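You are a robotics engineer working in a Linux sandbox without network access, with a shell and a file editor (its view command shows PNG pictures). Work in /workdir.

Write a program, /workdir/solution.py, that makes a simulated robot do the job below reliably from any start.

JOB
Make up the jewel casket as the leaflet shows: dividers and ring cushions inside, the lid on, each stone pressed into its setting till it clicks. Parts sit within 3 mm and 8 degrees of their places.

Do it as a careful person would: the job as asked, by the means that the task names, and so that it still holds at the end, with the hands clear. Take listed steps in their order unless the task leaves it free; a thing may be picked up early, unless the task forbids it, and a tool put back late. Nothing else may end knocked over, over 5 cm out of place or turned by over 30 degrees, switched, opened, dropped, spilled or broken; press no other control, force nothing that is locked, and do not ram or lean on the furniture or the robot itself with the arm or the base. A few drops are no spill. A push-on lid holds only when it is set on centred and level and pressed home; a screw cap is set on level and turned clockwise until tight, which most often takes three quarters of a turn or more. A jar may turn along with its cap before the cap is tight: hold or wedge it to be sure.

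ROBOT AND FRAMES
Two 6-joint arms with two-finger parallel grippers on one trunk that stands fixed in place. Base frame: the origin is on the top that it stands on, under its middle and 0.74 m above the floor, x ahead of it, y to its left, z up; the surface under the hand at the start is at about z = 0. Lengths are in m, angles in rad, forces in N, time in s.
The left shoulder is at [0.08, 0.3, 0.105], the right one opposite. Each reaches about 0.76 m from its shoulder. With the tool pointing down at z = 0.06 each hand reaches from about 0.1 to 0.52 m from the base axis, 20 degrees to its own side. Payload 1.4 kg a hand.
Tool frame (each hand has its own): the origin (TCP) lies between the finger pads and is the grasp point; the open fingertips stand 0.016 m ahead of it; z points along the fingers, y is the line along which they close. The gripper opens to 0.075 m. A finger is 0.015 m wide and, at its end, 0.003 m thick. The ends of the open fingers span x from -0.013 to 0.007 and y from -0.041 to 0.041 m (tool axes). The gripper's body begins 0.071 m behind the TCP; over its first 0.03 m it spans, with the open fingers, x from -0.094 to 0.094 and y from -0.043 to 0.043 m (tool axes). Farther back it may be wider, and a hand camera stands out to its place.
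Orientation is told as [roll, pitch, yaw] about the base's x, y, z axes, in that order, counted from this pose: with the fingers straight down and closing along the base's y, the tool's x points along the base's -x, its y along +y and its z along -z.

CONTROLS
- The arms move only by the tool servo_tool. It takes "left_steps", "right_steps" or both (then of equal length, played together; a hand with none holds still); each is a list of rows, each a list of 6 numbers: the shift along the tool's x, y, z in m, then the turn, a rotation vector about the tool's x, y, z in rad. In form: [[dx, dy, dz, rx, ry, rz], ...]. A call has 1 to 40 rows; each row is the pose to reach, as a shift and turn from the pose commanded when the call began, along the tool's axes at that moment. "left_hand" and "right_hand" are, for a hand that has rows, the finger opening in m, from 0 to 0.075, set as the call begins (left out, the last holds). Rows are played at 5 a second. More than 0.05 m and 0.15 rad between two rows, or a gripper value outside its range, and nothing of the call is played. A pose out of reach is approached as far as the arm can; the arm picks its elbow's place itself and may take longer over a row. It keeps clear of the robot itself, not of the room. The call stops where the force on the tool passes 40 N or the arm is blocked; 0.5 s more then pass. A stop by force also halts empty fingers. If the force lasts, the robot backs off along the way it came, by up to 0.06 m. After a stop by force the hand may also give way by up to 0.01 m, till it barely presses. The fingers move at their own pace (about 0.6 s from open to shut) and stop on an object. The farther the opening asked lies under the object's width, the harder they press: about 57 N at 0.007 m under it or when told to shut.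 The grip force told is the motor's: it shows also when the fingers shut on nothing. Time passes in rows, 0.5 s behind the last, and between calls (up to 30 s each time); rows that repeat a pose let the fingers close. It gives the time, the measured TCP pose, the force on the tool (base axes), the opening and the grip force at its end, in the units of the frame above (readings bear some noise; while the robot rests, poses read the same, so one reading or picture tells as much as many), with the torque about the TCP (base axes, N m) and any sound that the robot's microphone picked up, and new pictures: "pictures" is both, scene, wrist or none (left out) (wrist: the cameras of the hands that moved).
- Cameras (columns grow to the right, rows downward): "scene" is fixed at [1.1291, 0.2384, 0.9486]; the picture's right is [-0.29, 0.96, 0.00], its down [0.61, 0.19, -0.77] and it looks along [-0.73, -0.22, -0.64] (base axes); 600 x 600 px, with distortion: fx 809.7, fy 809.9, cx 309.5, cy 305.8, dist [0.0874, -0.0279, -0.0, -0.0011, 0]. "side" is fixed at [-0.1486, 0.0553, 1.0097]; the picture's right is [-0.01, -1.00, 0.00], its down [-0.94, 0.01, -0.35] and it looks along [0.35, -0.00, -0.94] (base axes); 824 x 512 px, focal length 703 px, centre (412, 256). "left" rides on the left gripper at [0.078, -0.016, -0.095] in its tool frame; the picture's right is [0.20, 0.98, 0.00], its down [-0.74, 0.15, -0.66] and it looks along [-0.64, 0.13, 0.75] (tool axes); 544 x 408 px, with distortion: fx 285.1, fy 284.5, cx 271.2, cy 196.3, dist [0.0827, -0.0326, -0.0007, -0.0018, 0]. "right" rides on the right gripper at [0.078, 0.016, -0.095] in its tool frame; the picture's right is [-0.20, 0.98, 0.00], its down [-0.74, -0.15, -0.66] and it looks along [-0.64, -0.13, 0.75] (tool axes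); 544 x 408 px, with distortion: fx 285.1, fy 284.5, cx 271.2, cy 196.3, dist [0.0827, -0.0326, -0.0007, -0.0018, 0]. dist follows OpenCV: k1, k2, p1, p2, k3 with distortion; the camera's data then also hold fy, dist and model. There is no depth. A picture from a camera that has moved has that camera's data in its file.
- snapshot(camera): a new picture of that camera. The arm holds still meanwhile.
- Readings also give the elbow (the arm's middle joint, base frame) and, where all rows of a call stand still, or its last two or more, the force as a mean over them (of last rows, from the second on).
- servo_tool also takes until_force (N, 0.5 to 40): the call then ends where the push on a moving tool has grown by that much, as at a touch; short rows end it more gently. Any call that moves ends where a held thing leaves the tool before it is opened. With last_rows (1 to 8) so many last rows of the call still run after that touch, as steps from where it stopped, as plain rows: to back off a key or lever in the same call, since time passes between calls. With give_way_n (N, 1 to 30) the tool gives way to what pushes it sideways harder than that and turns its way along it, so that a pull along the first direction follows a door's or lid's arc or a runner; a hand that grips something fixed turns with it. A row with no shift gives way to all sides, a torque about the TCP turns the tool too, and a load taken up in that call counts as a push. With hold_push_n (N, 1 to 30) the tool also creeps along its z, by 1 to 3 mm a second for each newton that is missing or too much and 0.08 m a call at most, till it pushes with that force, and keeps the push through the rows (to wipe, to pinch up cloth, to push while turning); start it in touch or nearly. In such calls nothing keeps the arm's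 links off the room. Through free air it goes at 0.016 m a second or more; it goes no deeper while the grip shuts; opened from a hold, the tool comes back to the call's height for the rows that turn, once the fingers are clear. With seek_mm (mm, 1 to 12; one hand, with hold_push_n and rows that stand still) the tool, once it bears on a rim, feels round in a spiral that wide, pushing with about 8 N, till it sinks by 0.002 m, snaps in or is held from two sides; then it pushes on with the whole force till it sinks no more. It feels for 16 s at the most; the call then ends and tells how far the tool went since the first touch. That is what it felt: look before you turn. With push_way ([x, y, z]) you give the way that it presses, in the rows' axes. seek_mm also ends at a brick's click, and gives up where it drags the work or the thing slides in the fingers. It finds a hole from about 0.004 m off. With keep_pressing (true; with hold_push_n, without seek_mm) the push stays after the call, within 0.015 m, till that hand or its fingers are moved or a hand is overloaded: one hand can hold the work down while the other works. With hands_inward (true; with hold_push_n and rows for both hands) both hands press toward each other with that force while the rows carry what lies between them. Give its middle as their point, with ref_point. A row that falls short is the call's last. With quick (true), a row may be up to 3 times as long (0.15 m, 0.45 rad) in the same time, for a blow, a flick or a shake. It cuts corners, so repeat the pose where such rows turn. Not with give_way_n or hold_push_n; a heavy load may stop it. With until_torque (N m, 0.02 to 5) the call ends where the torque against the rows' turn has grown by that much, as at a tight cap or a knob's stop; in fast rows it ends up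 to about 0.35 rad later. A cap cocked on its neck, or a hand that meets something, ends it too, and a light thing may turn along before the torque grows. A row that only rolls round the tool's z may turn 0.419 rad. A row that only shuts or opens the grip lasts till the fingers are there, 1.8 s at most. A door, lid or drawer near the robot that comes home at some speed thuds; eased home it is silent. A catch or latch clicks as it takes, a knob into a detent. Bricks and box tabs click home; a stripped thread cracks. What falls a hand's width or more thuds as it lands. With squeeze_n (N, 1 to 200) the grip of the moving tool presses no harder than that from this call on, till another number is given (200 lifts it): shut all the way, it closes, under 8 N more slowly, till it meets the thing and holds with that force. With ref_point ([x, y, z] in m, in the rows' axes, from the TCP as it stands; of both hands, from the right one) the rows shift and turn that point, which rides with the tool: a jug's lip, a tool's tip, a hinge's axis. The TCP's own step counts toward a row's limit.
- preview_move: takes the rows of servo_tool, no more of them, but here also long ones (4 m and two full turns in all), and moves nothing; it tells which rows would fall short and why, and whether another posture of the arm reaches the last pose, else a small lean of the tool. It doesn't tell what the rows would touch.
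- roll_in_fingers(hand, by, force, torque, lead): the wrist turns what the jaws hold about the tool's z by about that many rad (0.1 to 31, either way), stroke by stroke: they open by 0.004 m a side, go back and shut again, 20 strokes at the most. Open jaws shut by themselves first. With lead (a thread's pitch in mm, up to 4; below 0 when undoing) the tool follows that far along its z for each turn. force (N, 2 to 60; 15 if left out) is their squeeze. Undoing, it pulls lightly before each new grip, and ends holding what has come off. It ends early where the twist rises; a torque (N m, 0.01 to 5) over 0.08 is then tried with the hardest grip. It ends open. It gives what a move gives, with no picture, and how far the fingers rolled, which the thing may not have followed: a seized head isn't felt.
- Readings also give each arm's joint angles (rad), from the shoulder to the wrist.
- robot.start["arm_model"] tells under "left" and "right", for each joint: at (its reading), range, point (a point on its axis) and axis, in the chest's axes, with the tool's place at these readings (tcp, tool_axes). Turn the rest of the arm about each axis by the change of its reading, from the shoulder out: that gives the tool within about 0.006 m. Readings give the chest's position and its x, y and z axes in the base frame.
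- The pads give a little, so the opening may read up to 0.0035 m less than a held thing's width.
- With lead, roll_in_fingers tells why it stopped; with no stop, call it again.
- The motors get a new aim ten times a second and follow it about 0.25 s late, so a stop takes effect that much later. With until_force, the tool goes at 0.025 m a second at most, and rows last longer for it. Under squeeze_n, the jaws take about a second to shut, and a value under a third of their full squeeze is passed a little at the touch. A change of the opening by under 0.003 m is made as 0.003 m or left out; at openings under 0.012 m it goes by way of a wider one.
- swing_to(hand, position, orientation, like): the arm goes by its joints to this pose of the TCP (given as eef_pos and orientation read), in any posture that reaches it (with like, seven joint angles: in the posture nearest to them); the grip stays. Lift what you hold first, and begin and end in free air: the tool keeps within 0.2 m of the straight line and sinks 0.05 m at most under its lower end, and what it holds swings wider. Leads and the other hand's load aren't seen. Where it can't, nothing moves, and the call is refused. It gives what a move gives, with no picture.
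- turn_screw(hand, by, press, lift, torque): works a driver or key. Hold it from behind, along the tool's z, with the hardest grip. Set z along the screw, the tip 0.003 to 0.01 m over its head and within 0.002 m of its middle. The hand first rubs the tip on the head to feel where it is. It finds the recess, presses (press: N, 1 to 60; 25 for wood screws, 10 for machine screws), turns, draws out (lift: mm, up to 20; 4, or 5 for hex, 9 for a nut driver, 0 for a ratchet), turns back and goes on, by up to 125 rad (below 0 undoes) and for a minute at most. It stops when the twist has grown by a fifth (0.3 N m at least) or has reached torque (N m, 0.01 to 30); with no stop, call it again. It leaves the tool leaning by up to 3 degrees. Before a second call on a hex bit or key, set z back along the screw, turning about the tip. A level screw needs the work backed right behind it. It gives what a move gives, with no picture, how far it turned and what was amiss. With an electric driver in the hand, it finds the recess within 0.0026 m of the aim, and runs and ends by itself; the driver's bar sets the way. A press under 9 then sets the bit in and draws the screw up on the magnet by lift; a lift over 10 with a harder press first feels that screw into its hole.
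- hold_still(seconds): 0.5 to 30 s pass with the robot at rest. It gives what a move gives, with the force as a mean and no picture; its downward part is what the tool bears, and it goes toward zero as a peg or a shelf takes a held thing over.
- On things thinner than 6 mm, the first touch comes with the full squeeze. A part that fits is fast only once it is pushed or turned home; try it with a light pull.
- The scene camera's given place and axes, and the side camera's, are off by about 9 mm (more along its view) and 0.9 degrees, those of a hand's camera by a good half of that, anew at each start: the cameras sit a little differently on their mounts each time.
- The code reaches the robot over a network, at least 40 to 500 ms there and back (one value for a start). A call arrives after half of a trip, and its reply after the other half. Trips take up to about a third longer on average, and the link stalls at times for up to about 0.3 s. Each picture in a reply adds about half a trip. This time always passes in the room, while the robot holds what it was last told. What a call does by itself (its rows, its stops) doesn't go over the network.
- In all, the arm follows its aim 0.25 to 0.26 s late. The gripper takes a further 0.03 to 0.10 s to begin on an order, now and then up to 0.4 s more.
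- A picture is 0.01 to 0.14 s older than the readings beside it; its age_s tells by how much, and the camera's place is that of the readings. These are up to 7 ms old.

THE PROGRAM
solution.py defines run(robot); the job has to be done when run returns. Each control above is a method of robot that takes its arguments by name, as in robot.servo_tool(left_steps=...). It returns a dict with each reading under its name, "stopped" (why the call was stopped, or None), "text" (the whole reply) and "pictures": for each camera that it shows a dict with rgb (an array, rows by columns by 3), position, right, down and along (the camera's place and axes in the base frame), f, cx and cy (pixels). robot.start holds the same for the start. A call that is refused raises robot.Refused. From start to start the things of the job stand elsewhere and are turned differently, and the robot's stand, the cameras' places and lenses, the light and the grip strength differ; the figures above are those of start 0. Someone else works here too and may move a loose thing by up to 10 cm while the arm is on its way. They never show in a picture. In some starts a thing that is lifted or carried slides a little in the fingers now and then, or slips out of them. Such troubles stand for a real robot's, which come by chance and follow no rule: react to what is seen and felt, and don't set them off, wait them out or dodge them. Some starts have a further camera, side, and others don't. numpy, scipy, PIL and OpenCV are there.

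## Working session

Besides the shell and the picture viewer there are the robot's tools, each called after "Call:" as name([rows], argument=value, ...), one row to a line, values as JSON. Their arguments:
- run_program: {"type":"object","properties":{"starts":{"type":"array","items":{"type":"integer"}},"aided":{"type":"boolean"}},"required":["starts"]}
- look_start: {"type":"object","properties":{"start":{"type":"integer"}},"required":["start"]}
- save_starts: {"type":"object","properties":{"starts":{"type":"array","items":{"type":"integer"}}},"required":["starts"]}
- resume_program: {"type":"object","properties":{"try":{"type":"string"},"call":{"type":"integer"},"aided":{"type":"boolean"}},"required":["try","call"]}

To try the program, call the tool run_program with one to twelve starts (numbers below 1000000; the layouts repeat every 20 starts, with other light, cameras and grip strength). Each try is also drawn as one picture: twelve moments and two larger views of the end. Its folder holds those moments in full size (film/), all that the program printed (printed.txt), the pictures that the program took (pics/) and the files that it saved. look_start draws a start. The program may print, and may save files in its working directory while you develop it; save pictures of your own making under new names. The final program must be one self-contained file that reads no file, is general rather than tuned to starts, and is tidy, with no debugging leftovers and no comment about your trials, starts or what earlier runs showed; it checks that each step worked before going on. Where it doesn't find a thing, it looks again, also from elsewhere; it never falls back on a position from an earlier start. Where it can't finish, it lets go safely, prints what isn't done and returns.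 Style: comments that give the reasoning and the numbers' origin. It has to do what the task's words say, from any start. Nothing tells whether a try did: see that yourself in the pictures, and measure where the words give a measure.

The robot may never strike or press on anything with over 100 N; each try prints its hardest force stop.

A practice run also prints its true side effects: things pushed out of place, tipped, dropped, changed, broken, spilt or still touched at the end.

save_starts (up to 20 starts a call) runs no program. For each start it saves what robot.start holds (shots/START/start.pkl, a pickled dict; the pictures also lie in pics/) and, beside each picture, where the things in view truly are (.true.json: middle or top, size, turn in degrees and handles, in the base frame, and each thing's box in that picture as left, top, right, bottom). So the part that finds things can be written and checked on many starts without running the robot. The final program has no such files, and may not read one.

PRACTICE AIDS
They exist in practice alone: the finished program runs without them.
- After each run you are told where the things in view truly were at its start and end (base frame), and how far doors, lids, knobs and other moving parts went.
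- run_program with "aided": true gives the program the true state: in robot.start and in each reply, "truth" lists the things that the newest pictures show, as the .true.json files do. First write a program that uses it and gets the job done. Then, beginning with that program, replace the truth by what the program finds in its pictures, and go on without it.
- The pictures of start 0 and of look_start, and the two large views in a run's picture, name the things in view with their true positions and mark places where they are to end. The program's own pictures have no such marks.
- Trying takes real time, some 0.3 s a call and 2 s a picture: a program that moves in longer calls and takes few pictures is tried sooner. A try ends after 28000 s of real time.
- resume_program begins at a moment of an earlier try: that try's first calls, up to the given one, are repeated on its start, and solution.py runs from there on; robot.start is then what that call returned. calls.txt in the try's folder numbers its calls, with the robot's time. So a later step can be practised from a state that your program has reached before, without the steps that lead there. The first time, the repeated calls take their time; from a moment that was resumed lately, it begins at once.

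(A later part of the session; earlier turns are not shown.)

```bash
cd /workdir && cat src/50_parts.py
```

```text
# ---------------------------------------------------------------- the parts of the kit
# A part's own frame has its origin in the middle of its foot, and x along its length.

BEZEL_TOP, KNOB_TOP = 11.8, 29.8  # mm over the lid's foot
SETTING_DEPTH = 2.8  # mm from the top of a bezel down to the foot of its stone

# The tool's pose in the part's frame, the width between the pads, whether the part has to be set
# down and taken anew before it can go in, and how much worse it is than the ideal grip.
Grip = collections.namedtuple('Grip', 'pose width rough fault')


def grip(point, depth, width, azimuth=0, lean=0, roll=0, rough=False, fault=0.0):
    """A grip whose fingertips reach some depth past a point (mm and degrees). Leaning turns the
    hand about the line along which it closes, so the pads still lie flat; rolling does not."""
    turned = (pose(np.multiply(point, MM), UP * azimuth * DEG) @ pose(turn=(0, lean * DEG, 0))
              @ pose(turn=(roll * DEG, 0, 0)))
    return Grip(turned @ tool_pose(UP * (FINGERTIP - depth * MM)), width * MM, rough or roll != 0,
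                fault + abs(lean) / 60 + abs(roll) / 30 + 0.3 * rough)


def stone_grips(corners, turns):
    """Upright, the tips end 5.7 mm over the stone's foot: on its girdle, yet above the setting.
    From the side or from below they only have to get past its middle. Only a grip across the
    flats is exact; the others serve to get a stone out of a tight place or on to its foot."""
    grips = []
    for azimuth in range(0, 360 // turns, 15):
        width = round(np.ptp(apply(flat(0, 0, 0, -azimuth * DEG), corners)[:, 1]) / MM)
        square = azimuth % 90 == 0
        grips += [grip((0, 0, 7), 3.5, 14, azimuth, roll=roll) for roll in (-90, 90)]  # foot to top
        for lean in range(-180, 180, 6 if square else 18):
            above = abs(lean) < 45
            # Rolled any further, a pad would slide off the dome.
            rolls = (6, 12) if above else (12, 22) if lean % 18 == 0 else ()
            grips += [grip((0, 0, 7), depth, width, azimuth, lean, roll, azimuth != 0,
                           0.1 * (not above and depth < 2) + 0.3 * (not square))
                      for depth in ([max(1.3 - abs(lean) / 10, 0.4)] if above else [1.3, 3.5])
                      for roll in [0] + [side * roll for roll in rolls for side in (-1, 1) if square]]
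    return grips


def cushion_grips():
    """End to end, by the upper half: the fingers then stay above the dividers. One that stands
    tipped in a compartment is drawn out by the edge that sticks up."""
    sides = (90, 39), (0, 36)
    return ([grip((0, 0, 11), 0, across, azimuth, lean, roll, azimuth == 0)
             for azimuth, across in sides for lean in range(-180, 180, 6)
             for roll in (0, -10, 10, -20, 20, -30, 30)]
            + [grip((x, y, z), depth, across, azimuth, lean, rough=True, fault=1 - depth / 10)
               for (azimuth, across), (x, y) in zip(sides, ((0, 11), (13, 0))) for z in (6, 14)
               for lean in range(-180, 180, 12) for depth in (1, 4)])


def divider_grips(ideal):
    """Deep, so that the divider does not pivot, and beside its middle, where the other one
    crosses. The ideal place is given along the tool's x, which points toward the camera."""
    return [grip((x, 0, 22), 14, 3, lean=lean, fault=abs(x - ideal) / 60)
            for x in (-22, -12, 12, 22) for lean in range(-24, 25, 6)]


def knob_grips():
    return [grip((0, 0, 22), 4.5, 21, azimuth, lean)
            for azimuth in range(0, 180, 15) for lean in range(-18, 19, 6)]


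class Kind:
    """A kind of part. Its seats are (x, y, z, yaw) in mm and degrees, in the frame of the casket or
    of the lid. It looks the same after 1 / turns of a full turn. The last stretch of its way in,
    the lead, has to be straight down. Tilted by one of the rests, it can lie on a level top."""

    def __init__(self, name, corners, seats, turns, grips, lead, rests=(0,), marks=None,
                 squeeze=200):
        self.name, self.corners, self.grips = name, corners, grips
        self.marks, self.squeeze = marks, squeeze
        self.seats = [flat(x * MM, y * MM, z * MM, yaw * DEG) for x, y, z, yaw in seats]
        self.turns = flat(0, 0, 0, np.arange(turns) * 2 * np.pi / turns)
        self.lead, self.rests = lead * MM, np.array(rests) * DEG
        self.size = corners.max(0)  # half length, half width and height
        self.middle = UP * self.size[2] / 2
        self.radius = np.median(length(corners - self.middle))
        self.round = turns > 4

    def outline(self, margin):
        """Its half sizes from above with a margin, in mm, as a box takes them."""
        a, b = self.size[:2] / MM + margin
        return a, None if self.round else b


def divider(name, half, seats, ideal):
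    corners = block(-half, half, -1.5, 1.5, 0, 22)
    return Kind(name, corners, seats, 2, divider_grips(ideal), 33, marks=[Solid(corners, 'divider')])


def stone(name, corners, settings, turns, top=BEZEL_TOP):
    """It can lie on its foot, its girdle, the slope of its dome and its very top."""
    return Kind(name, corners, [(x, y, top - SETTING_DEPTH, 0) for x, y in settings], turns,
                stone_grips(corners, turns), 6, (0, 90, 135, 180))


def bezel(shape, middle, top=BEZEL_TOP):
    return Solid(stack((shape + middle, top - 3.3), (shape + middle, top)), 'gold')


CORNER_SETTINGS = list(itertools.product((-50, 50), (-29, 29)))
OVAL_SETTINGS, SQUARE_SETTINGS = [(0, -30), (0, 30)], [(-36, 0), (36, 0)]
BEZELS = ([bezel(oval(8.6, 8.6), middle) for middle in CORNER_SETTINGS]
          + [bezel(oval(12.56, 8.6), middle) for middle in OVAL_SETTINGS]
          + [bezel(cut_square(8.63, 2.4), middle) for middle in SQUARE_SETTINGS]
          + [bezel(oval(9.5, 9.5), (0, 0), KNOB_TOP)])

LONG_DIVIDER = divider('long divider', 63.5, [(0, 0, 16, 90)], -12)
SHORT_DIVIDER = divider('short divider', 41.5, [(0, -22, 16, 0), (0, 22, 16, 0)], 12)
CUSHION = Kind('cushion', rounded_block(19.2, 17.55, 19.6, 4.1),
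               [(-20.2, 0, 16, 90), (20.2, 0, 16, 90)], 2, cushion_grips(), 22, (0, 90, 180),
               squeeze=20)  # narrows the foam by 4 mm, which eases it between the dividers
LID = Kind('lid', np.vstack([block(-68, 68, -46.65, 46.65, 0, 8.5), BEZELS[-1].corners]),
           [(0, 0, 40, 90)], 2, knob_grips(), 10, marks=BEZELS)
TURQUOISE = stone('turquoise', cabochon(6.85, 6.85), CORNER_SETTINGS, 48)
CARNELIAN = stone('carnelian', cabochon(11, 6.9), OVAL_SETTINGS, 2)
LAPIS = stone('lapis', stack((cut_square(7.08, 1.85), 0), (cut_square(7.08, 1.85), 8.8),
                             (cut_square(3.1, 0.8), 14)), SQUARE_SETTINGS, 4)
AMETHYST = stone('amethyst', cabochon(7.95, 7.95), [(0, 0)], 48, top=KNOB_TOP)
DIVIDERS = [LONG_DIVIDER, SHORT_DIVIDER]
STONES = [TURQUOISE, CARNELIAN, LAPIS, AMETHYST]
KIT = DIVIDERS + [CUSHION, LID] + STONES  # in the leaflet's order


class Part:
    """One part, and where it is believed to be."""

    def __init__(self, kind, place, whole=True):
        self.kind, self.place = kind, place
        self.whole = whole  # whether all of it was in view when it was spotted
        self.hold = None  # its pose in the tool frame, while a hand has it
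        self.seat = None  # its number among the kind's seats, once it is fitted
        self.misses = 0  # the views in a row that should have shown it and did not
        self.seen_from = np.inf  # the distance of the view that placed it
        self.sure = True  # which way up it lies
        self.perched = False  # whether it was left on a setting that it did not go into
        self.doubts = 0.0  # whether it is real: 1 for each time that it could not be taken

    @property
    def middle(self):
        return apply(self.place, self.kind.middle)

    @property
    def corners(self):
        return apply(self.place, self.kind.corners)

    def obstacles(self, doubt=2):
        """Loose parts count as 2 mm larger, since some have only been seen from afar."""
        margin = doubt if self.seat is None else 0.5
        outline = self.kind.outline(margin)
        if self.kind is LID:
            return [box(self.place, *outline, 0, BEZEL_TOP), box(self.place, 11, None, 0, KNOB_TOP)]
        return [box(self.place, *outline, 0, self.kind.size[2] / MM + margin)]

    def share_in_sight(self, view, obstacles):
        """How much of it a view has to show, if it is still there."""
        points = self.middle + (self.corners - self.middle)[::1 + len(self.kind.corners) // 20] * 0.8
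        shown = view.shows(view.project(points), 8) & (length(points - view.eye) < 0.3)
        for obstacle in obstacles:
            if shown.any() and obstacle.top > self.middle[2]:
                shown &= ~obstacle.hides(points, view.eye)
        return shown.mean()


class Panel(Part):
    """The lid or a divider: flat parts, which are found by the edges of their marks."""

    def _fit(self, views, guess, covariance, reaches):
        fit = Fit(views, self.kind.marks, guess, covariance, reaches, slack=0.4 * MM)
        fit.place = pose(fit.shifts[-1]) @ fit.place  # as the last view has it
        return fit

    def _upright_fit(self, views, height, reaches):
        return self._fit(views, level(self.place, height),
                         spread((4 * MM, 4 * MM, 0.3 * MM), np.array([0.2, 0.2, 4]) * DEG), reaches)

    def locate(self, views, floors, neighbours=(), reaches=(8, 5, 3, 2, 2)):
        """Fits its pose to some views, as standing on a floor unless they clearly say otherwise.
        Gives whether it was found."""
        height = min((floor.top for floor in floors), key=lambda top: abs(top - self.place[2, 3]))
        fit = self._upright_fit(views, height, reaches)
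        if fit.quality < 0.55:
            free = self._fit(views, self.place, spread(4 * MM, 5 * DEG), reaches)
            fit = free if free.quality > fit.quality + 0.15 else fit
        if len(views) > 1: note('    locate', None, None, kind=self.kind.name, tilt=round(tilt_of(fit.place) / DEG, 1), n=fit.count, share=round(fit.share, 2), q=round(fit.quality, 2))  #D
        if fit.count > 25 and fit.share > 0.45:
            self.place = fit.place
            return True
        return False

    def follow(self, view, floors):
        """Whether a view shows it. Only views about as near as the best so far move it."""
        distance, before = length(self.middle - view.eye), self.place
        if distance > 0.33 or not self.locate([view], floors):
            return False
        if distance > 1.2 * self.seen_from:
            self.place = before
        self.seen_from = min(self.seen_from, distance)
        return True

    def confirm(self, view, floors):
        """Whether what was spotted in a view is truly such a part."""
        self.seen_from = length(self.middle - view.eye)
        return self.locate([view], floors, reaches=(14, 10, 7, 5, 3, 2, 2))

    def in_hand(self, view, tool):
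        """Its pose in the tool frame as a view shows it, or None. The pads fix all but the
        slide and the pivot between them; the lid's round knob can also spin and tip."""
        turn = (3, 5, 3) if self.kind is LID else (0.3, 3, 0.15)
        axes = np.kron(np.eye(2), self.hold[:3, :3])  # from its own axes to the tool's
        covariance = axes.T @ spread(np.array([2, 0.3, 2]) * MM, np.array(turn) * DEG) @ axes
        fit = self._fit([view], tool @ self.hold, covariance, (12, 8, 5, 3, 2, 2))
        note('    in hand', None, None, n=fit.count, share=round(fit.share, 2), q=round(fit.quality, 2))  #D
        return inverse(tool) @ fit.place if fit.count > 20 and fit.share > 0.4 else None


class Lump(Part):
    """A stone or a cushion, found by its colour. It may lie any way up."""

    def blob_in(self, view):
        size = self.kind.radius / length(self.middle - view.eye)
        blobs = [blob for blob in find_blobs(view, self.kind.name)
                 if blob.miss(self.middle) < self.kind.size[0] + 5 * MM
                 and (blob.vivid or 0.7 < blob.radius / size < 1.3)]
        return min(blobs, key=lambda blob: blob.miss(self.middle), default=None)

    def follow(self, view, floors):
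        """Whether a view shows it. Only steep views about as near as the best so far move it."""
        blob, distance = self.blob_in(view), length(self.middle - view.eye)
        if (blob and blob.ray[2] < -0.7 and distance < 1.2 * self.seen_from
                and blob.before(floors, self.middle).whole > 0.8
                and blob.radius * distance < 1.35 * self.kind.radius):  # else two have merged
            self.place = pose(blob.at_height(self.middle[2]) - self.middle) @ self.place
            self.seen_from = min(self.seen_from, distance)
        return blob is not None

    confirm = follow

    def _guesses(self, middles, tilts):
        """Poses with these middles and tilts, tipped every way over each of its sides."""
        spins = [0] if self.kind.round else range(0, 360 // len(self.kind.turns), 90)
        return [pose(middle, UP * azimuth * DEG) @ pose(turn=(0, tilt, 0))
                @ pose(-self.kind.middle, UP * spin * DEG)
                for middle in middles for tilt in tilts for spin in spins
                for azimuth in (range(0, 360, 45) if 0 < tilt < np.pi else [0, 30, 60])]

    def _unlikeliness(self, places, floors, neighbours):
        """What poses cost beyond their fit. Any pose but the upright one is charged 12, about what
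        it gains on the outlines by having more freedom. A pose is charged 45 more if it would fall:
        it has to lie at rest on the floor under its middle, or else lean on something."""
        kind = self.kind
        skin = apply(places, np.vstack([kind.corners * (scale, scale, 1) for scale in (1, 0.5, 0)]))
        lowest, tilts = skin[..., 2].min(1), tilt_of(places)
        below = apply(places, kind.middle) * (1, 1, 0) + np.outer(lowest, UP)
        borne = np.any([(np.abs(floor.top - lowest) < 2 * MM) & (floor.distance(below) < 2 * MM)
                        for floor in floors], 0)
        steady = np.abs(tilts[:, None] - kind.rests).min(1) < 5 * DEG
        gaps = np.min([np.where(thing.top > lowest + 3 * MM, thing.distance(skin).min(1), np.inf)
                       for thing in floors + neighbours
                       if thing.distance(self.middle) < 3 * kind.radius or thing is floors[0]], 0)
        possible = (borne & steady | (gaps < 2.5 * MM) & (tilts > 5 * DEG)) & (gaps > -4 * MM)
        if self.perched:  # it may stand cocked in the bezel, which then hides the edge of its foot
            possible = steady | (tilts < 35 * DEG)
        return 12 * (tilts > DEG) + 45 * ~possible + 20 * (kind is CUSHION) * (tilts > 60 * DEG)

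    def _bare_foot(self, place, blob):
        """Whether the foot, in this pose, faces the eye and is evenly shaded there, as a flat face
        is. An outline hardly tells the top from the foot."""
        if unit(place[:3, 3] - blob.eye) @ place[:3, 2] < 0.35:
            return False
        rings = np.vstack([oval(*self.kind.size[:2] * scale, 12) for scale in (0.2, 0.45, 0.7)])
        shades = blob.view.sample(blob.view.project(apply(place, np.c_[rings, np.zeros(36)]))[None])
        return shades.sum(2).std() < 0.08 * shades.sum(2).mean()

    def locate(self, views, floors, neighbours):
        """Fits its pose to some close views, starting from every way it might lie. Gives whether
        it was found; it is sure if no pose with another side up fits nearly as well."""
        kind, blobs = self.kind, [self.blob_in(view) for view in views]
        if blobs[-1] is None:
            return False
        middle = crossing([blob for blob in blobs if blob], self.middle)
        blobs = [blob.before(floors + neighbours, middle) for blob in blobs if blob]
        if blobs[-1].whole < 0.25:
            return False
        blobs = [blob for blob in blobs if blob.whole >= 0.25]
        heights = np.unique([floor.top for floor in floors if floor.distance(middle) < 4 * kind.radius]
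                            + [0])
        middles = [middle] if len(blobs) > 1 else [blobs[0].at_height(height + kind.middle[2])
                                                   for height in heights]
        at_rest = kind.rests, spread(5 * MM, (0.002, 0.002, 0.5))  # may only turn about the upright
        leaning = np.array([30, 140]) * DEG, spread(5 * MM, 0.4)
        fits = [fit_blobs(kind.corners, blobs, self._guesses(middles, tilts), covariance, heights)
                for tilts, covariance in (at_rest, leaning)]
        places, costs = (np.concatenate(column) for column in zip(*fits))
        costs += self._unlikeliness(places, floors, neighbours)
        costs -= [15 * sum(self._bare_foot(place, blob) for blob in blobs) for place in places]
        place = places[costs.argmin()]
        rival = costs[places[:, :3, 2] @ place[:3, 2] < np.cos(25 * DEG)].min()
        note('    locate', None, None, kind=self.kind.name, planes=[len(b.normals) for b in blobs], cost=round(costs.min()), margin=round(rival - costs.min()), tilt=round(tilt_of(place) / DEG))  #D
        if costs.min() > 3 * sum(len(blob.normals) for blob in blobs) + 20:
            return False
        if kind.round and tilt_of(place) > 5 * DEG:  # lets its y, where the pads go, lie level
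            place = place @ flat(0, 0, 0, np.arctan2(place[2, 1], place[2, 0]))
        self.place, self.sure = place, rival > costs.min() + 15
        return True


# ---------------------------------------------------------------- spotting parts in a view

def spot_lumps(view, kind, floors):
    """A part for each plump patch that has the kind's colour, and its size if it rests on a floor."""
    for blob in find_blobs(view, kind.name):
        if not blob.vivid or blob.whole < 0.6 or blob.fill < 0.75 or blob.ray[2] > -0.3:
            continue
        found = []
        for floor in floors:
            middle = blob.at_height(floor.top + kind.middle[2])
            radius = blob.radius * length(middle - view.eye)
            if (floor.distance(middle - kind.middle) < kind.size[1]
                    and all(other.distance(middle) > 0 and not other.hides(middle, view.eye)
                            for other in floors)):
                found.append((abs(np.log(radius / kind.radius)), middle))
        error, middle = min(found, key=lambda entry: entry[0], default=(np.inf, None))
        if error < 0.3 and length(middle - view.eye) < 0.4:
            view.spot = blob, error  #D
            yield Lump(kind, pose(middle - kind.middle))


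def spot_dividers(view):
    """A part for each long, narrow piece of wood on the mat."""
    step = 1.5 * MM
    colours, valid, points = view.plan(MAT_TOP + 11 * MM, (0, 0), MAT_HALF + 0.02, step)
    behind = view.eye + (points - view.eye) * (view.eye[2] - MAT_TOP) / (view.eye[2] - points[..., 2:])
    wood = (valid & (redness(colours) > 0.15) & (blueness(colours) < -0.15)
            & (np.abs(behind[..., :2]) < MAT_HALF - 3 * MM).all(-1)
            & ~FRAME_BOX.hides(behind, view.eye, 3 * MM) & ~CASKET_BOX.hides(behind, view.eye, 3 * MM))
    labels = cv2.connectedComponents(wood.astype(np.uint8))[1]
    cut_off = labels[cv2.dilate((~valid).astype(np.uint8), np.ones((3, 3))) > 0]
    for label in np.flatnonzero(np.bincount(labels.ravel())[1:] > 80) + 1:
        cells = points[labels == label]
        axis = np.linalg.eigh(np.cov(cells.T))[1][:, -1]
        along, across = (cells - cells.mean(0)) @ axis, (cells - cells.mean(0)) @ np.cross(UP, axis)
        # Seen aslant, a divider's height adds to its length.
        ray = cells.mean(0) - view.eye
        half = (np.ptp(along) - abs(ray @ axis / ray[2]) * 18 * MM) / 2
        middle = cells.mean(0) + axis * (along.max() + along.min()) / 2
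        for kind in DIVIDERS:
            least = 12 * MM if label in cut_off else kind.size[0] - 8 * MM
            if least < half < kind.size[0] + 8 * MM and across.std() < min(15 * MM, along.std() / 2):
                yield Panel(kind, flat(*middle[:2], MAT_TOP, np.arctan2(axis[1], axis[0])),
                            label not in cut_off)


def spot_lid(view):
    """A part for the place where gold lies most like the lid's bezels."""
    step = 2.5 * MM
    colours, valid, points = view.plan(MAT_TOP + 7 * MM, view.eye, (0.3, 0.3), step)
    gold = np.clip((-blueness(colours) - 0.2 - np.abs(redness(colours) - 0.1)) / 0.2, 0, 1)

    def pattern(yaw):
        x, y = turned_grid(0.085, step, yaw)
        rings = np.any([np.hypot(x / MM - u, y / MM - v) < 9
                        for u, v in CORNER_SETTINGS + OVAL_SETTINGS + SQUARE_SETTINGS], 0)
        plate = (np.abs(x) < 62 * MM) & (np.abs(y) < 41 * MM) & (np.hypot(x, y) > 20 * MM) & ~rings
        return (rings / rings.sum() - plate / plate.sum()).astype(np.float32)

    score, cell, yaw = best_pattern_match(gold, valid, pattern, np.arange(0, 180, 5) * DEG)
    if score > 0.15:
        yield Panel(LID, flat(*points[cell][:2], MAT_TOP - 4 * MM, yaw))
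```

```bash
cd /workdir && cat src/60_bench.py src/70_planner.py
```

```text
# ---------------------------------------------------------------- the bench

TABLE_CELLS = np.array(list(itertools.product(np.arange(-0.28, 0.29, 0.02),
                                              np.arange(-0.54, 0.55, 0.02), [MAT_TOP])))


class Bench:
    """What is known of the bench and the things on it, and the looking that keeps it known."""

    def __init__(self, robot):
        self.arms = [Arm(robot, 'right'), Arm(robot, 'left')]
        self.casket = np.eye(4)  # it has about 1 mm of play in its frame
        self.lid = None  # the part, once it is on the casket
        self.leaflet = None
        self.parts = []
        self.glimpses = []  # what looked like a part, but was too far off or not wholly in view
        self.clips = []

    def loose(self, kind):
        return [part for part in self.parts if part.kind is kind and part.seat is None]

    def free_seats(self, kind):
        taken = [part.seat for part in self.parts if part.kind is kind]
        return [seat for seat in range(len(kind.seats)) if seat not in taken]

    def seat_pose(self, kind, seat):
        return (self.lid.place if kind in STONES else self.casket) @ kind.seats[seat]

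    def missing(self, kind):
        return sum(part.doubts < 1 for part in self.loose(kind)) < len(self.free_seats(kind))

    # ------------------------------------------------------------ what is in the way

    def furniture(self):
        """The tall things. Until the leaflet is located, it counts as wide and near."""
        things = [box(self.arms[0].calibration.base, radius, None, 0, top)  # the robot's mast
                  for radius, top in ((50, 45), (40, 95), (22, 1000))]
        for arm in self.arms:
            things += [box(pose(arm.foot), 40, None, 0, 60), box(pose(arm.foot), 55, None, 60, 160)]
        place, half = (flat(0.135, 0), 300) if self.leaflet is None else (self.leaflet, 215)
        easel = place @ pose(turn=(0, LEAFLET_LEAN, 0)) @ pose((0.1, 0, 0))
        workbench = flat(0, 0.78)  # stands on the table, 0.27 m beyond the end of the mat
        return things + [box(easel, 102, half, -100, LEAFLET_LENGTH / MM),
                         box(workbench, 600, 200, 0, 165)]

    def floors(self):
        """The level tops that a part may rest on. A stone that misses its setting stays perched
        on the bezel, which is 1.7 mm wider all round."""
        inside = [box(self.casket, 42, 64, 12, 16)]
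        if self.lid:
            inside = [box(self.lid.place, 68, 46.65, -28, 8.5)] + [
                box(self.seat_pose(kind, seat), *kind.outline(1.7), -9, SETTING_DEPTH)
                for kind in STONES for seat in self.free_seats(kind)]
        return [TABLE_BOX, MAT_BOX] + inside + FRAME_BARS

    def walls(self):
        return four_walls(self.casket, 47, 69, 5, 46)

    def land(self, part):
        """Takes a dropped part to stand on what is below it; the search for it begins there."""
        tops = [thing.top for thing in self.floors() + self.walls()
                if thing.distance(np.r_[part.middle[:2], thing.top]) < part.kind.size[1]]
        part.place = level(part.place, max(tops, default=0))

    def obstacles(self, but=None):
        """All that stands still, but for one part."""
        parts = [part for part in self.parts if part is not but and part.hold is None]
        return (self.furniture() + self.floors() + self.walls() + self.clips
                + [obstacle for part in parts for obstacle in part.obstacles()])

    # ------------------------------------------------------------ moving the arms about

    def park(self, arm):
        """Brings an arm out to its own side, clear of the other one and of the workbench."""
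        outward = 1 if arm.side == 'left' else -1
        aside = np.clip(0.5 - abs(arm.foot[1]), 0, 0.1) if arm.placed else 0.05
        place = tool_pose(arm.foot + (FREE_RADIUS, outward * aside, 0.16), outward * aside * 6)
        if length(arm.tool[:3, 3] - place[:3, 3]) > 0.03:
            arm.swing(arm.posture(place), self.furniture() if self.leaflet is not None else [])

    def make_way(self, arm):
        for other in self.arms:
            if other is not arm:
                self.park(other)

    def go(self, arm, target, **options):
        self.make_way(arm)
        arm.travel(target, self.furniture(), **options)

    # ------------------------------------------------------------ looking

    def look(self, arm):
        """Takes a picture and learns all that it can tell."""
        view = arm.picture()
        clear = view
        if arm.load is not None:
            arm.load.place = arm.tool @ arm.load.hold
            clear = view.without([arm.load.corners], 8)
        self._track(arm, clear)
        view.camera = clear.camera
        if arm.load is not None:
            arm.load.place = arm.tool @ arm.load.hold
        self._follow_casket(clear)
        self._follow_parts(clear)
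        return view

    def alone(self, part, view):
        """The view without the parts whose patches of colour might merge with a part's own."""
        alike = [part.kind] + [AMETHYST] * (part.kind is LAPIS)
        return view.without([other.corners for other in self.parts
                             if other.kind in alike and other is not part], 2)

    def locate(self, part, views):
        neighbours = self.walls() + self.clips + [
            obstacle for other in self.parts if other is not part for obstacle in other.obstacles(0)]
        return part.locate([self.alone(part, view) for view in views], self.floors(), neighbours)

    def _track(self, arm, view):
        """Corrects the arm's calibration by the outlines of the mat and the frame. Two thirds of
        them usually match; if fewer do, the calibration may be worse than it believes."""
        untouched = all(part.seat is None and part.hold is None for part in self.parts)
        marks = [MAT, FRAME] + ([OPENING] + RIBS if untouched else [])
        ahead = carry_twist(pose(-apply(arm.tool, (0, 0, 0.05))))[:3]

        def fit_within(doubt):
            pixels = np.sqrt(np.linalg.eigvalsh(ahead @ doubt @ ahead.T).max()) * view.focal[0] / 0.2
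            reaches = [reach for reach in (20, 14, 10) if reach < 5 * pixels] + [6, 4, 3, 2, 2]
            return Fit([view], marks, np.eye(4), doubt, reaches, hidden_on_bench)

        fit = fit_within(arm.calibration.doubt(arm.angles))
        if fit.share < 0.6:
            wider = fit_within(arm.calibration.doubt(arm.angles) * 30)
            note('    wider', None, None, share=round(fit.share, 2), wider=round(wider.share, 2))  #D
            if wider.share > fit.share + 0.2:
                fit = wider
                arm.calibration.covariance *= 30
        before = arm.tool  #D
        if fit.count > 30 and fit.share > 0.3:
            arm.calibration.correct(arm.angles, fit)
            view.camera = arm.tool @ arm.mount
        note('    track', arm, before, n=fit.count, share=round(fit.share, 2))  #D

    def _follow_casket(self, view):
        """Fits the casket, or the lid on it, to this very view. What is left of the calibration's
        error then shifts hand and target alike."""
        covariance = spread((MM, MM, 0.4 * MM), np.array([0.15, 0.15, 0.6]) * DEG)
        fitted = [part for part in self.parts if part.seat is not None]
        if length(view.eye) > 0.3:
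            return
        if self.lid:
            stones = [part.corners for part in fitted if part.kind in STONES]
            guess = level(self.lid.place, LID.seats[0][2, 3])
            fit = Fit([view.without(stones, 2)], BEZELS, guess, covariance, (5, 3, 2, 2))
        else:
            fit = Fit([view], [OPENING] + RIBS, level(self.casket, 0), covariance, (5, 3, 2, 2),
                      hidden_on_bench)
        note('    casket', None, None, lid=bool(self.lid), n=fit.count, share=round(fit.share, 2), at=to_twist(fit.place) * np.r_[[1e3] * 3, [1 / DEG] * 3])  #D
        if fit.count < 40 or fit.share < 0.35:
            return
        if self.lid:
            self.lid.place = fit.place
        else:
            self.casket = fit.place
        for part in fitted:
            if part is not self.lid and (part.kind in STONES) == bool(self.lid):
                part.place = self.seat_pose(part.kind, part.seat)

    def _follow_parts(self, view):
        """Keeps the list of loose parts true, since someone may move them."""
        floors, screens = self.floors(), self.walls() + self.furniture()
        for part in [part for part in self.parts if part.seat is None and part.hold is None]:
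            if part.follow(view, floors) or part.follow(self.alone(part, view), floors):
                part.misses = 0
            elif part.share_in_sight(view, self.obstacles(part)) > 0.8:
                part.misses += 2 if length(part.middle - view.eye) < 0.22 else 1
                if part.misses >= 2:
                    note('    lost', None, None, kind=part.kind.name, at=part.middle * 1e3)  #D
                    self.parts.remove(part)
        spotted = [part for kind in [CUSHION] + STONES if self.free_seats(kind)
                   for part in spot_lumps(view, kind, floors)]
        if any(self.missing(kind) for kind in DIVIDERS):
            spotted += spot_dividers(view)
        if self.missing(LID):
            spotted += spot_lid(view)
        for part in spotted:
            if self._known(part, view) or any(screen.hides(part.middle, view.eye, 3 * MM)
                                              for screen in screens):
                continue
            if part.whole and part.confirm(view, floors):
                note('    new', None, None, kind=part.kind.name, at=part.middle * 1e3)  #D
                self._add(part)
            elif self._unexplained(part):
                note('    glimpse', None, None, kind=part.kind.name, at=part.middle * 1e3)  #D
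                self.glimpses.append(part)

    def _unexplained(self, glimpse):
        return self.missing(glimpse.kind) and all(
            obstacle.distance(glimpse.middle) > 12 * MM
            for part in self.parts for obstacle in part.obstacles())

    def _known(self, part, view):
        """Whether what was spotted is a known part, or a mere reflection or shadow on one."""
        ray = unit(part.middle - view.eye)
        for other in self.parts:
            beside = length(np.cross(other.middle - view.eye, ray))
            if other.kind is part.kind and beside < min(other.kind.radius, 0.02) + 5 * MM:
                return True
            if (isinstance(part, Lump) and other.kind is not LID
                    and other.obstacles()[0].hides(part.middle, view.eye)):
                return True
        return False

    def _add(self, part):
        part.doubts = 0.0 if self.missing(part.kind) else 0.9  # one too many, unless one was moved
        self.parts.append(part)
        if part.kind in DIVIDERS:  # it stands in two clips, which stay behind
            self.clips += [box(part.place @ flat(end * (part.kind.size[0] - 10 * MM), 0), 7, 8.5, 0, 8)
                           for end in (-1, 1)]

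    # ------------------------------------------------------------ searching

    def _place(self, arm, view):
        """If a view shows the whole casket, the arm works in the bench frame from then on.
        Gives whether it does, and else where a part of the casket was glimpsed."""
        place, share = spot_casket(view, (0.3, 0))
        fit = Fit([view], [OPENING, FRAME], place, spread(0.01, 0.08), (14, 10, 7, 5, 3),
                  hidden_on_bench)
        if share > 0.6 and fit.share > 0.5:
            middle = apply(fit.place, UP * 0.03)
            arm.calibration.base = inverse(flat(*middle[:2], 0, yaw_of(fit.place)))
            arm.placed = True
            view.camera = arm.tool @ arm.mount
            self._track(arm, view)
            arm.balance_colours(view)
        return arm.placed, [place[:3, 3]] if share > 0.15 else []

    def _find_casket(self, arm):
        """Looks for the casket, at first in the base frame."""
        # Both arms have to reach it, so it stands near the middle line, about 0.3 m ahead.
        guesses = ([apply(inverse(other.calibration.base), (0, 0, 0))
                    for other in self.arms if other.placed]
                   + [np.array([0.29, y, 0]) for y in (-0.07, 0.08, -0.22, 0.22)])
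        for _ in range(9):
            angles = arm.aim_at(guesses.pop(0), 0.17) if guesses else None
            if angles is None:
                continue
            arm.swing(angles, [], gap=WIDE_OPEN)
            view = arm.picture()
            placed, hints = self._place(arm, view)
            if placed:
                return view
            guesses = hints + guesses
        raise Trouble(f'the {arm.side} camera did not find the casket')

    def _chances(self, view, points=TABLE_CELLS, size=15 * MM):
        """For each point, the chance that a view finds a part of this half length there. It has to
        show it whole. Up to 0.27 m away, nine in ten are recognised; at 0.37 m, hardly any."""
        around = points + np.c_[oval(size, size, 6), np.zeros(6)][:, None]
        shown = view.shows(view.project(around), 10).all(0)
        for screen in [CASKET_BOX] + self.furniture():
            shown[shown] = ~screen.hides(points[shown], view.eye, 8 * MM)
        return shown * np.clip(9 * (0.37 - length(points - view.eye)), 0, 0.9)

    def _stands(self):
        """Postures all over the bench to look from, each with its arm and the view it would give."""
        furniture = self.furniture()
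        for arm in self.arms:
            blank, hand = arm.blank_view(), arm.hand()
            for x, y, roll in itertools.product((-0.2, -0.13, -0.06, 0.02, 0.1),
                                                np.arange(-0.4, 0.41, 0.1), (-1.3, 0, 1.3)):
                aim = np.array([x, y, 0])
                angles = arm.aim_at(aim, 0.16, roll) if 0.13 < length(aim - arm.foot) < 0.46 else None
                tool = None if angles is None else arm.calibration.tool(angles)
                if tool is not None and clearance(tool, hand, furniture) > 0.02:
                    view = copy.copy(blank)
                    view.camera = tool @ arm.mount
                    yield arm, angles, view

    def _roam(self, weights):
        """Moves one hand at a time to where it shows a glimpsed part, or else the most of what is
        still unseen, and yields its arm. The weights tell how much each cell of the table matters."""
        stands, arm = list(self._stands()), None
        chances = [self._chances(view) for _, _, view in stands]
        weights = weights * np.all([thing.distance(TABLE_CELLS) > 0 for thing in self.furniture()], 0)
        while stands:
            gains = np.array(chances) @ weights / weights.sum()
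            self.glimpses = [part for part in self.glimpses if self._unexplained(part)]
            if self.glimpses:
                part = self.glimpses.pop()
                gains += [self._chances(view, part.middle[None], part.kind.size[0])[0] * 5
                          for _, _, view in stands]
            best = np.argmax(gains * [1.5 if other is arm else 1 for other, _, _ in stands])
            arm, angles, _ = stands.pop(best)
            weights = weights * (1 - chances.pop(best))
            self.make_way(arm)
            arm.swing(angles, self.furniture(), gap=WIDE_OPEN)
            yield arm

    def survey(self):
        """Locates the casket, the leaflet and, as far as possible, every part."""
        views = []
        for arm in self.arms:
            views.append(self._find_casket(arm))
            self.park(arm)
        stops = self._roam(0.05 + (np.abs(TABLE_CELLS[:, :2]) < (0.2, 0.4)).all(1))
        for arm in itertools.islice(stops, 8):
            views.append(arm.picture())
            self._track(arm, views[-1])
        self.leaflet = spot_leaflet(views)
        for view in views:
            self._follow_parts(view)
        for _ in range(14):
            if any(self.missing(kind) for kind in KIT):
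                self.look(next(stops))

    def search(self, kind, near):
        """Looks for a part that is not where it was, from there outward. With others of its kind
        at hand, the search is only to learn whether it lies in their way, and ends sooner."""
        stops = self._roam(1 / (0.1 + length(TABLE_CELLS - near)) ** 3)
        for _ in range(5 if self.loose(kind) else 24):
            if self.missing(kind):
                self.look(next(stops))
        if not self.loose(kind):
            raise Trouble(f'no {kind.name} is to be seen')


# ---------------------------------------------------------------- choosing grips and places

MOST_LEAN = 43 * DEG  # beyond it, the gripper's body reaches as low as the fingertips
SPARES = np.array([16, 7.5, 4.2]) * MM  # how much wider than a part the fingers open, by the room
RELEASE = 6 * MM  # how much wider they open to let go
HOVER = 30 * MM  # the height over a part or a seat from which the hand takes its aim

Pick = collections.namedtuple('Pick', 'score arm tool width gap direct lean')
Put = collections.namedtuple('Put', 'tool seat turn')


def lean_in(hold):
    """The angle between the fingers and the upright of the part that they hold."""
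    return np.arccos(np.clip(-hold[..., 2, 2], -1, 1))


def release_height(kind, hold):
    """How high over its seat a part is let go. The fingers find no room beside a cushion, so
    they stay 2 mm over the dividers, and it falls the rest of the way."""
    tips = apply(inverse(hold), [(7 * MM, 0, FINGERTIP), (-5 * MM, 0, FINGERTIP)])[..., 2].min(-1)
    return (LONG_DIVIDER.size[2] + 2 * MM - tips) * (kind is CUSHION)


class Planner:
    """Chooses the arm, the grip and the place. A part that one grip cannot bring home, because it
    lies on its side or out of one arm's reach, is set down on the mat on its way."""

    def __init__(self, bench):
        self.bench = bench

    @staticmethod
    def rate(arm, tools, gap, lead, obstacles):
        """Rates tool poses up to 1, by the room that the joints and the hand have left, and as
        -inf where they have too little, there or a lead higher up. Below 0 are the last resorts:
        a pose may seem to lack room toward the robot, which is only estimated, and a finger that
        grazes something by a millimetre mostly slides past it."""
        scores = np.full(len(tools), -np.inf)
        index = np.flatnonzero(tools[:, 2, 2] < -np.cos(MOST_LEAN))
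        if len(index):
            margins, room = np.minimum(*(arm.reach(raised(tools[index], up), gap)[1:]
                                         for up in (0, lead)))
            usable = (margins > LIMIT_MARGIN) & (room > -8 * MM)
            index, margins, room = index[usable], margins[usable], room[usable]
        if len(index):
            hand = arm.hand(gap)
            tips = apply(tools[index], (0, 0, FINGERTIP))[:, 2].min()
            # Heights are known best, so the fingertips may come closer to what lies below them.
            below = clearance(tools[index], hand, [o for o in obstacles if o.top < tips], 2 * MM)
            beside = clearance(tools[index], hand, [o for o in obstacles if o.top >= tips], 8 * MM)
            quality = np.min([margins / 0.15, np.minimum(below / (2 * MM) + 0.2, 1),
                              np.interp(beside / MM, (-1, 0.8, 8), (-5, 0.1, 1), -np.inf),
                              np.interp(room / MM, (-8, 8, 28), (-1, 0.45, 1))], 0)
            scores[index] = np.where(below > 0.8 * MM, quality, -np.inf)
        return scores

    def _rate_puts(self, arm, part, holds, widths):
        """Tool poses and their scores for each hold, free seat and turn of the part."""
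        kind, bench = part.kind, self.bench
        seats = bench.free_seats(kind)
        goals = np.array([bench.seat_pose(kind, seat) for seat in seats])[:, None] @ kind.turns
        holds = holds[:, None, None]
        tools = raised(goals @ inverse(holds), release_height(kind, holds))
        scores = self.rate(arm, tools.reshape(-1, 4, 4), max(widths) + RELEASE, kind.lead,
                           bench.obstacles(part)).reshape(tools.shape[:3])
        scores[scores < -1] = -np.inf
        # The lid's pinch is weak against twisting, and the others' against a push from aside.
        scores[lean_in(holds[:, 0, 0]) > 25 * DEG] = -np.inf
        # Stretched out, the arm moves in jerks of some millimetres.
        scores -= 4 * np.maximum(length((tools[..., :3, 3] - arm.foot)[..., :2]) - 0.38, 0)
        return tools, scores, seats

    def put(self, arm, part):
        """The best way to a seat with the part held as it is, or None."""
        if abs(part.hold[1, 2]) > np.sin(6 * DEG):
            return None
        tools, scores, seats = self._rate_puts(arm, part, part.hold[None], [arm.gap + MM])
        seat, turn = np.unravel_index(scores.argmax(), scores.shape[1:])
        if not np.isfinite(scores.max()):
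            return None
        return Put(tools[0, seat, turn], seats[seat], part.kind.turns[turn])

    def prospects(self, part):
        """For each arm and grip, the score of the best way to a seat."""
        grips = part.kind.grips
        fine = [k for k, way in enumerate(grips) if not way.rough and lean_in(way.pose) < 25 * DEG]
        holds = inverse(np.array([grips[k].pose for k in fine]))
        prospects = {arm: np.full(len(grips), -np.inf) for arm in self.bench.arms}
        for arm in self.bench.arms:
            scores = self._rate_puts(arm, part, holds, [grips[k].width for k in fine])[1]
            prospects[arm][fine] = scores.max((1, 2))
        return prospects

    def pick(self, part, prospects, place=None, shunned=()):
        """The best way to take a part where it lies or would lie, or None. Ways like the shunned
        picks, which have failed, come last."""
        kind, obstacles = part.kind, self.bench.obstacles(part)
        place = part.place if place is None else place
        poses, widths, _, faults = (np.array(column) for column in zip(*kind.grips))
        picks = []
        for arm, spare, width in itertools.product(self.bench.arms, SPARES, set(widths)):
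            if length(place[:3, 3] - arm.foot) > 0.62:
                continue
            own = np.tile(np.flatnonzero(widths == width), len(kind.turns))
            tools = place @ np.repeat(kind.turns, (widths == width).sum(), 0) @ poses[own]
            scores = self.rate(arm, tools, width + spare, 12 * MM, obstacles)
            direct = np.isfinite(prospects[arm][own])
            scores = np.where(direct, np.minimum(scores, prospects[arm][own]) + 3, scores)
            scores -= faults[own] + 0.3 * (spare < SPARES).sum()
            scores -= 0.12 * np.minimum(angle_between(arm.tool, tools), 1)  # saves turning about
            for failed in shunned:
                scores -= 2 * (failed.arm is arm) * (angle_between(failed.tool, tools) < 20 * DEG)
            leans = lean_in(poses[own])
            picks += [Pick(scores[k], arm, tools[k], width, width + spare, direct[k], leans[k])
                      for k in np.argsort(-scores)[:25] if np.isfinite(scores[k])]
        return self._best_allowed(picks)

    @staticmethod
    def _best_allowed(picks):
        """The best pick, once those that the robot would cut short are marked down, or None."""
        best = None
        for pick in sorted(picks, key=lambda pick: -pick.score)[:60]:
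            if best and best.score >= pick.score:
                break
            room = pick.arm.room_at(pick.tool, pick.gap)
            score = pick.score + np.interp(room / MM, (-3, 3), (-8, 0), -np.inf)
            if score > (best.score if best else -np.inf):
                best = pick._replace(score=score)
        return best

    def _free_spots(self, part, arms):
        """Places on the mat with room for a part, those that both arms reach easily first."""
        spots = np.array(list(itertools.product(np.arange(-0.1, 0.101, 0.02),
                                                np.arange(-0.28, 0.281, 0.02), [MAT_TOP + 5 * MM])))
        reach = length(part.kind.size[:2])
        room = np.min([obstacle.distance(spots) for obstacle in self.bench.obstacles(part)
                       if obstacle.top > MAT_TOP + MM], 0) - reach
        inside = (MAT_HALF - np.abs(spots[:, :2])).min(1) - reach
        strain = np.max([np.abs(length(spots - arm.foot) - 0.28) for arm in arms], 0)
        order = np.argsort(strain - 2 * np.minimum(room, 0.04))
        return [spots[k] * (1, 1, 0) for k in order if room[k] > 8 * MM and inside[k] > 0]

    def stop(self, arm, part):
        """The tool pose at which to set the held part down so that its next grip is a better one.

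        Let go with up to 32 degrees of tilt, a stone or cushion falls on its foot (it tips over at
        about 45). If the hand cannot lean far enough for that, the part is laid on its side.
        """
        kind, prospects = part.kind, self.prospects(part)
        finishers = [other for other in self.bench.arms if np.isfinite(prospects[other]).any()]
        pitches = np.arange(-42, 43, 3) * DEG
        tilts = tilt_of(np.array([tool_pose((0, 0, 0), 0, pitch) for pitch in pitches]) @ part.hold)
        costs = np.where(tilts < (32 if len(kind.rests) > 1 else 6) * DEG, tilts,
                         1 + np.abs(tilts - 90 * DEG) if len(kind.rests) > 1 else np.inf)
        turned = np.array([[tool_pose((0, 0, 0), yaw, pitch) for pitch in pitches]
                           for yaw in np.arange(0, 360, 20) * DEG]).reshape(-1, 4, 4)
        costs, held = np.tile(costs, len(turned) // len(pitches)), turned @ part.hold
        shifts = -apply(held, kind.middle)
        shifts[:, 2] = MAT_TOP - apply(held, kind.corners)[..., 2].min(1)
        helper = arm if arm in finishers or not finishers else finishers[0]
        options, obstacles = [], self.bench.obstacles(part)
        for spot in self._free_spots(part, [arm, helper])[:40:2]:
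            tools = pose(spot + shifts) @ turned
            scores = self.rate(arm, tools, arm.gap + RELEASE + MM, 8 * MM, obstacles) / 6 - costs
            for k in np.argsort(-scores)[:12:3]:
                if not np.isfinite(scores[k]):
                    break
                lying = tools[k] @ part.hold
                upright = costs[k] < 1
                rest = flat(*spot[:2], MAT_TOP, yaw_of(lying)) if upright else lying
                pick = self.pick(part, prospects, rest)
                if pick:
                    good = pick.direct if upright else pick.lean < 66 * DEG
                    ease = min(pick.score - 3 * pick.direct, 0.5)
                    options.append((scores[k] + good + 0.2 * ease, tools[k]))
                    if good and upright and pick.score > 3.3 and scores[k] + costs.min() > -0.25:
                        return tools[k]
            if len(options) >= 24:
                break
        return max(options, key=lambda option: option[0])[1] if options else None

    def touch(self, arm, part, gap):
        """The tool pose that sets the fingertips on the middle of a seated part's top. On a divider
        they stand beside the crossing, and crosswise, since they would slide off its edge."""
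        top = apply(part.place, UP * part.kind.size[2])
        along = part.place[:3, 0] * (part.kind in DIVIDERS)
        tools = np.array([tool_pose(top + along * side * MM, yaw * DEG, pitch * DEG)
                          for side in (-11, 11) for yaw in range(0, 360, 15)
                          for pitch in range(-24, 25, 6)])
        tools = pose(tools[:, :3, 3] - apply(tools, (MM, 0, FINGERTIP))) @ tools
        tools = raised(tools, top[2] - apply(tools, arm.hand(gap))[..., 2].min(1))
        others = [thing for thing in self.bench.obstacles(part) if thing.top > top[2] + 4 * MM]
        scores = (self.rate(arm, tools, gap, 12 * MM, others) - 3 * lean_in(tools)
                  + 2 * np.minimum(np.abs(tools[:, :3, 1] @ along), 0.75)
                  - angle_between(arm.tool, tools) / 4 - 5 * length(tools[:, :3, 3] - arm.tool[:3, 3]))
        if not np.isfinite(scores.max()):
            raise Trouble('the fingers cannot get at its top')
        return tools[scores.argmax()]

    def side_view(self, arm, part, eyes, elevation=33 * DEG):
        """A tool pose from which the camera sees a part close, from low down, and from another side
        than the given eyes do. Outlines from two sides tell how the part lies."""
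        obstacles, others = self.bench.obstacles(), self.bench.obstacles(part)
        tools = np.array([pose(part.middle, UP * yaw) @ tool_pose((-back, 0, height), 0, pitch)
                          for yaw in np.arange(0, 360, 20) * DEG for back in (0, 0.03)
                          for height in (0.04, 0.06, 0.085)
                          for pitch in np.array([-34, -20, 0, 20]) * DEG])
        scores = self.rate(arm, tools, WIDE_OPEN, 0, obstacles)
        scores[clearance(tools, arm.hand(), obstacles) < 0.012] = -np.inf
        view = arm.blank_view()
        for k in np.flatnonzero(np.isfinite(scores)):
            view.camera = tools[k] @ arm.mount
            sight = view.eye - part.middle
            apart = min([length(unit(sight) - unit(eye - part.middle)) for eye in eyes] + [0.85])
            scores[k] = (scores[k] / 2 + apart - abs(np.arcsin(unit(sight)[2]) - elevation)
                         - 3 * length(sight) + 2 * part.share_in_sight(view, others))
        if not np.isfinite(scores.max()):
            raise Trouble(f'no camera gets near the {part.kind.name}')
        return tools[scores.argmax()]
```

```bash
cd /workdir && cat dev/x11.py dev/tr.sh dev/pics.py dev/lg.py; wc -l runs/053_start*/trace.txt; cat runs/053_start260/printed.txt
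```

```text
# dividers and cushions only; every cushion is first let go too high and off its line
def experiment(robot):
    global KIT
    KIT=DIVIDERS+[CUSHION]
    rng=np.random.default_rng(int(abs(robot.start['right_eef_pos'][0])*1e6))
    drop=Job._drop_cushion; done=set(); J=[]
    init=Job.__init__
    def init2(s,r): init(s,r); J.append(s)
    Job.__init__=init2
    def faulty(arm,goal):
        key=len(J[0].bench.free_seats(CUSHION))
        if key not in done:
            done.add(key); a=rng.uniform(0,2*np.pi); r=rng.uniform(3,6)
            d=np.array((r*np.cos(a),r*np.sin(a),11)) if rng.random()<.8 else np.array((0,0,-3.5))
            print('off',np.round(d)); goal=pose(d*MM)@goal
        return drop(arm,goal)
    Job._drop_cushion=staticmethod(faulty)
    _run(robot)
#!/bin/bash
# tr.sh RUN [from to] [level]: level 0 = steps only, 1 = + looks, 2 = everything
f=/workdir/runs/$1/trace.txt; a=${2:-0}; b=${3:-99999}; l=${4:-0}
awk -v a=$a -v b=$b -v l=$l '{n=$1+0; if(n<a||n>b) next; s=substr($0,6); match(s,/^ */); d=RLENGTH; if(l==0&&d>=4) next; if(l==1&&(d>=6||s~/track|casket lid/)) next; print}' $f | sed 's/  */ /g; s/\[ /[/g; s/ aside=\[0.0 0.0 0.0\]//; s/stopped=None //' | cut -c1-190
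from lg import *
# pics.py RUN cols scale crop(x0,y0,x1,y1|-) idx...   (believed parts drawn when env O=1)
L,V,O=load_log(sys.argv[1]);ims=[];s=float(sys.argv[3]);c=(0,0,544,408) if sys.argv[4]=='-' else eval(sys.argv[4])
for i in map(int,sys.argv[5:]):
    v=view_of(L,V,i); items=[]
    if os.environ.get('O') and i in V: items=[([Solid(KINDS[n].corners,'')],p) for n,p,h,se in V[i]['parts']]
    ims.append(overlay(v,items,s,c,text=i))
mont(ims,'/workdir/tmp/m.png',int(sys.argv[2]))
from common import *
def load_log(run):
    L,V,O=pickle.load(open(f'/workdir/runs/{run}/log.pkl','rb')); return L,V,O
def rgb(p): return cv2.imdecode(p['rgb'],1) if p['rgb'].ndim!=3 else p['rgb']
def history(L,side):
    """per call: index, commanded joint angles, read joint angles"""
    st=L[0][2]; ch=Chain(st['arm_model'][side],np.array(st['chest position']))
    def read(o):
        rough=np.array(o[side+'_joint angles'])[JOINTS]; return ch.solve(readpose(o,side),rough)[0]
    q=read(st); C=ch.forward(q)[0]; out=[(0,q,q)]; qc=q
    for i,(n,k,o,_) in enumerate(L):
        if side+'_steps' not in k: continue
        C=C@from_twist(np.array(k[side+'_steps'][-1])); q=read(o)
        if o['stopped']: C=ch.forward(q)[0]
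        qc=ch.solve(C,q)[0]; out.append((i,qc,q))
    return ch,out
KINDS={k.name:k for k in KIT}
def view_of(L,V,i):
    (h,p),=L[i][2]['pictures'].items(); p=dict(p,rgb=rgb(p)); d=V.get(i)
    v=View(p,d['gain'] if d else np.ones(3))
    if d:
        v.camera=d['camera']; v=v.without([apply(d['tool'],c) for c in [s.corners for s in finger_solids(d['gap'])]+[HAND_FACE]],3)
    return v
def truth(L,O,i,name=''):
    return [(t['name'],np.round((np.array(t['centre'])-O)*1e3).astype(int).tolist(),t['yaw'],t['tilt']) for t in L[i][2].get('truth',[]) if name in t['name']]
   906 runs/053_start260/trace.txt
  2415 runs/053_start262/trace.txt
   423 runs/053_start263/trace.txt
   372 runs/053_start264/trace.txt
  1240 runs/053_start267/trace.txt
   839 runs/053_start268/trace.txt
  6195 total
323 off [ 3.0  4.0 11.0]
374 cushion: its top is 9 mm off
433 cushion: no sure grip was found
565 cushion: it is no longer where it was
687 cushion: no sure grip was found
740 cushion: no sure grip was found
769 cushion: it is no longer where it was
843 cushion: no sure grip was found
916 cushion: the fingers closed on something wider
988 cushion: no sure grip was found
1052 cushion: no sure grip was found
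1120 cushion: no sure grip was found
1196 cushion: no sure grip was found
1274 cushion: no sure grip was found
1339 cushion: no sure grip was found
1339 Stopped, because the cushion could not be fitted. Not fitted: 1 x cushion.
calls 1344 pics 221 cpu 275
```

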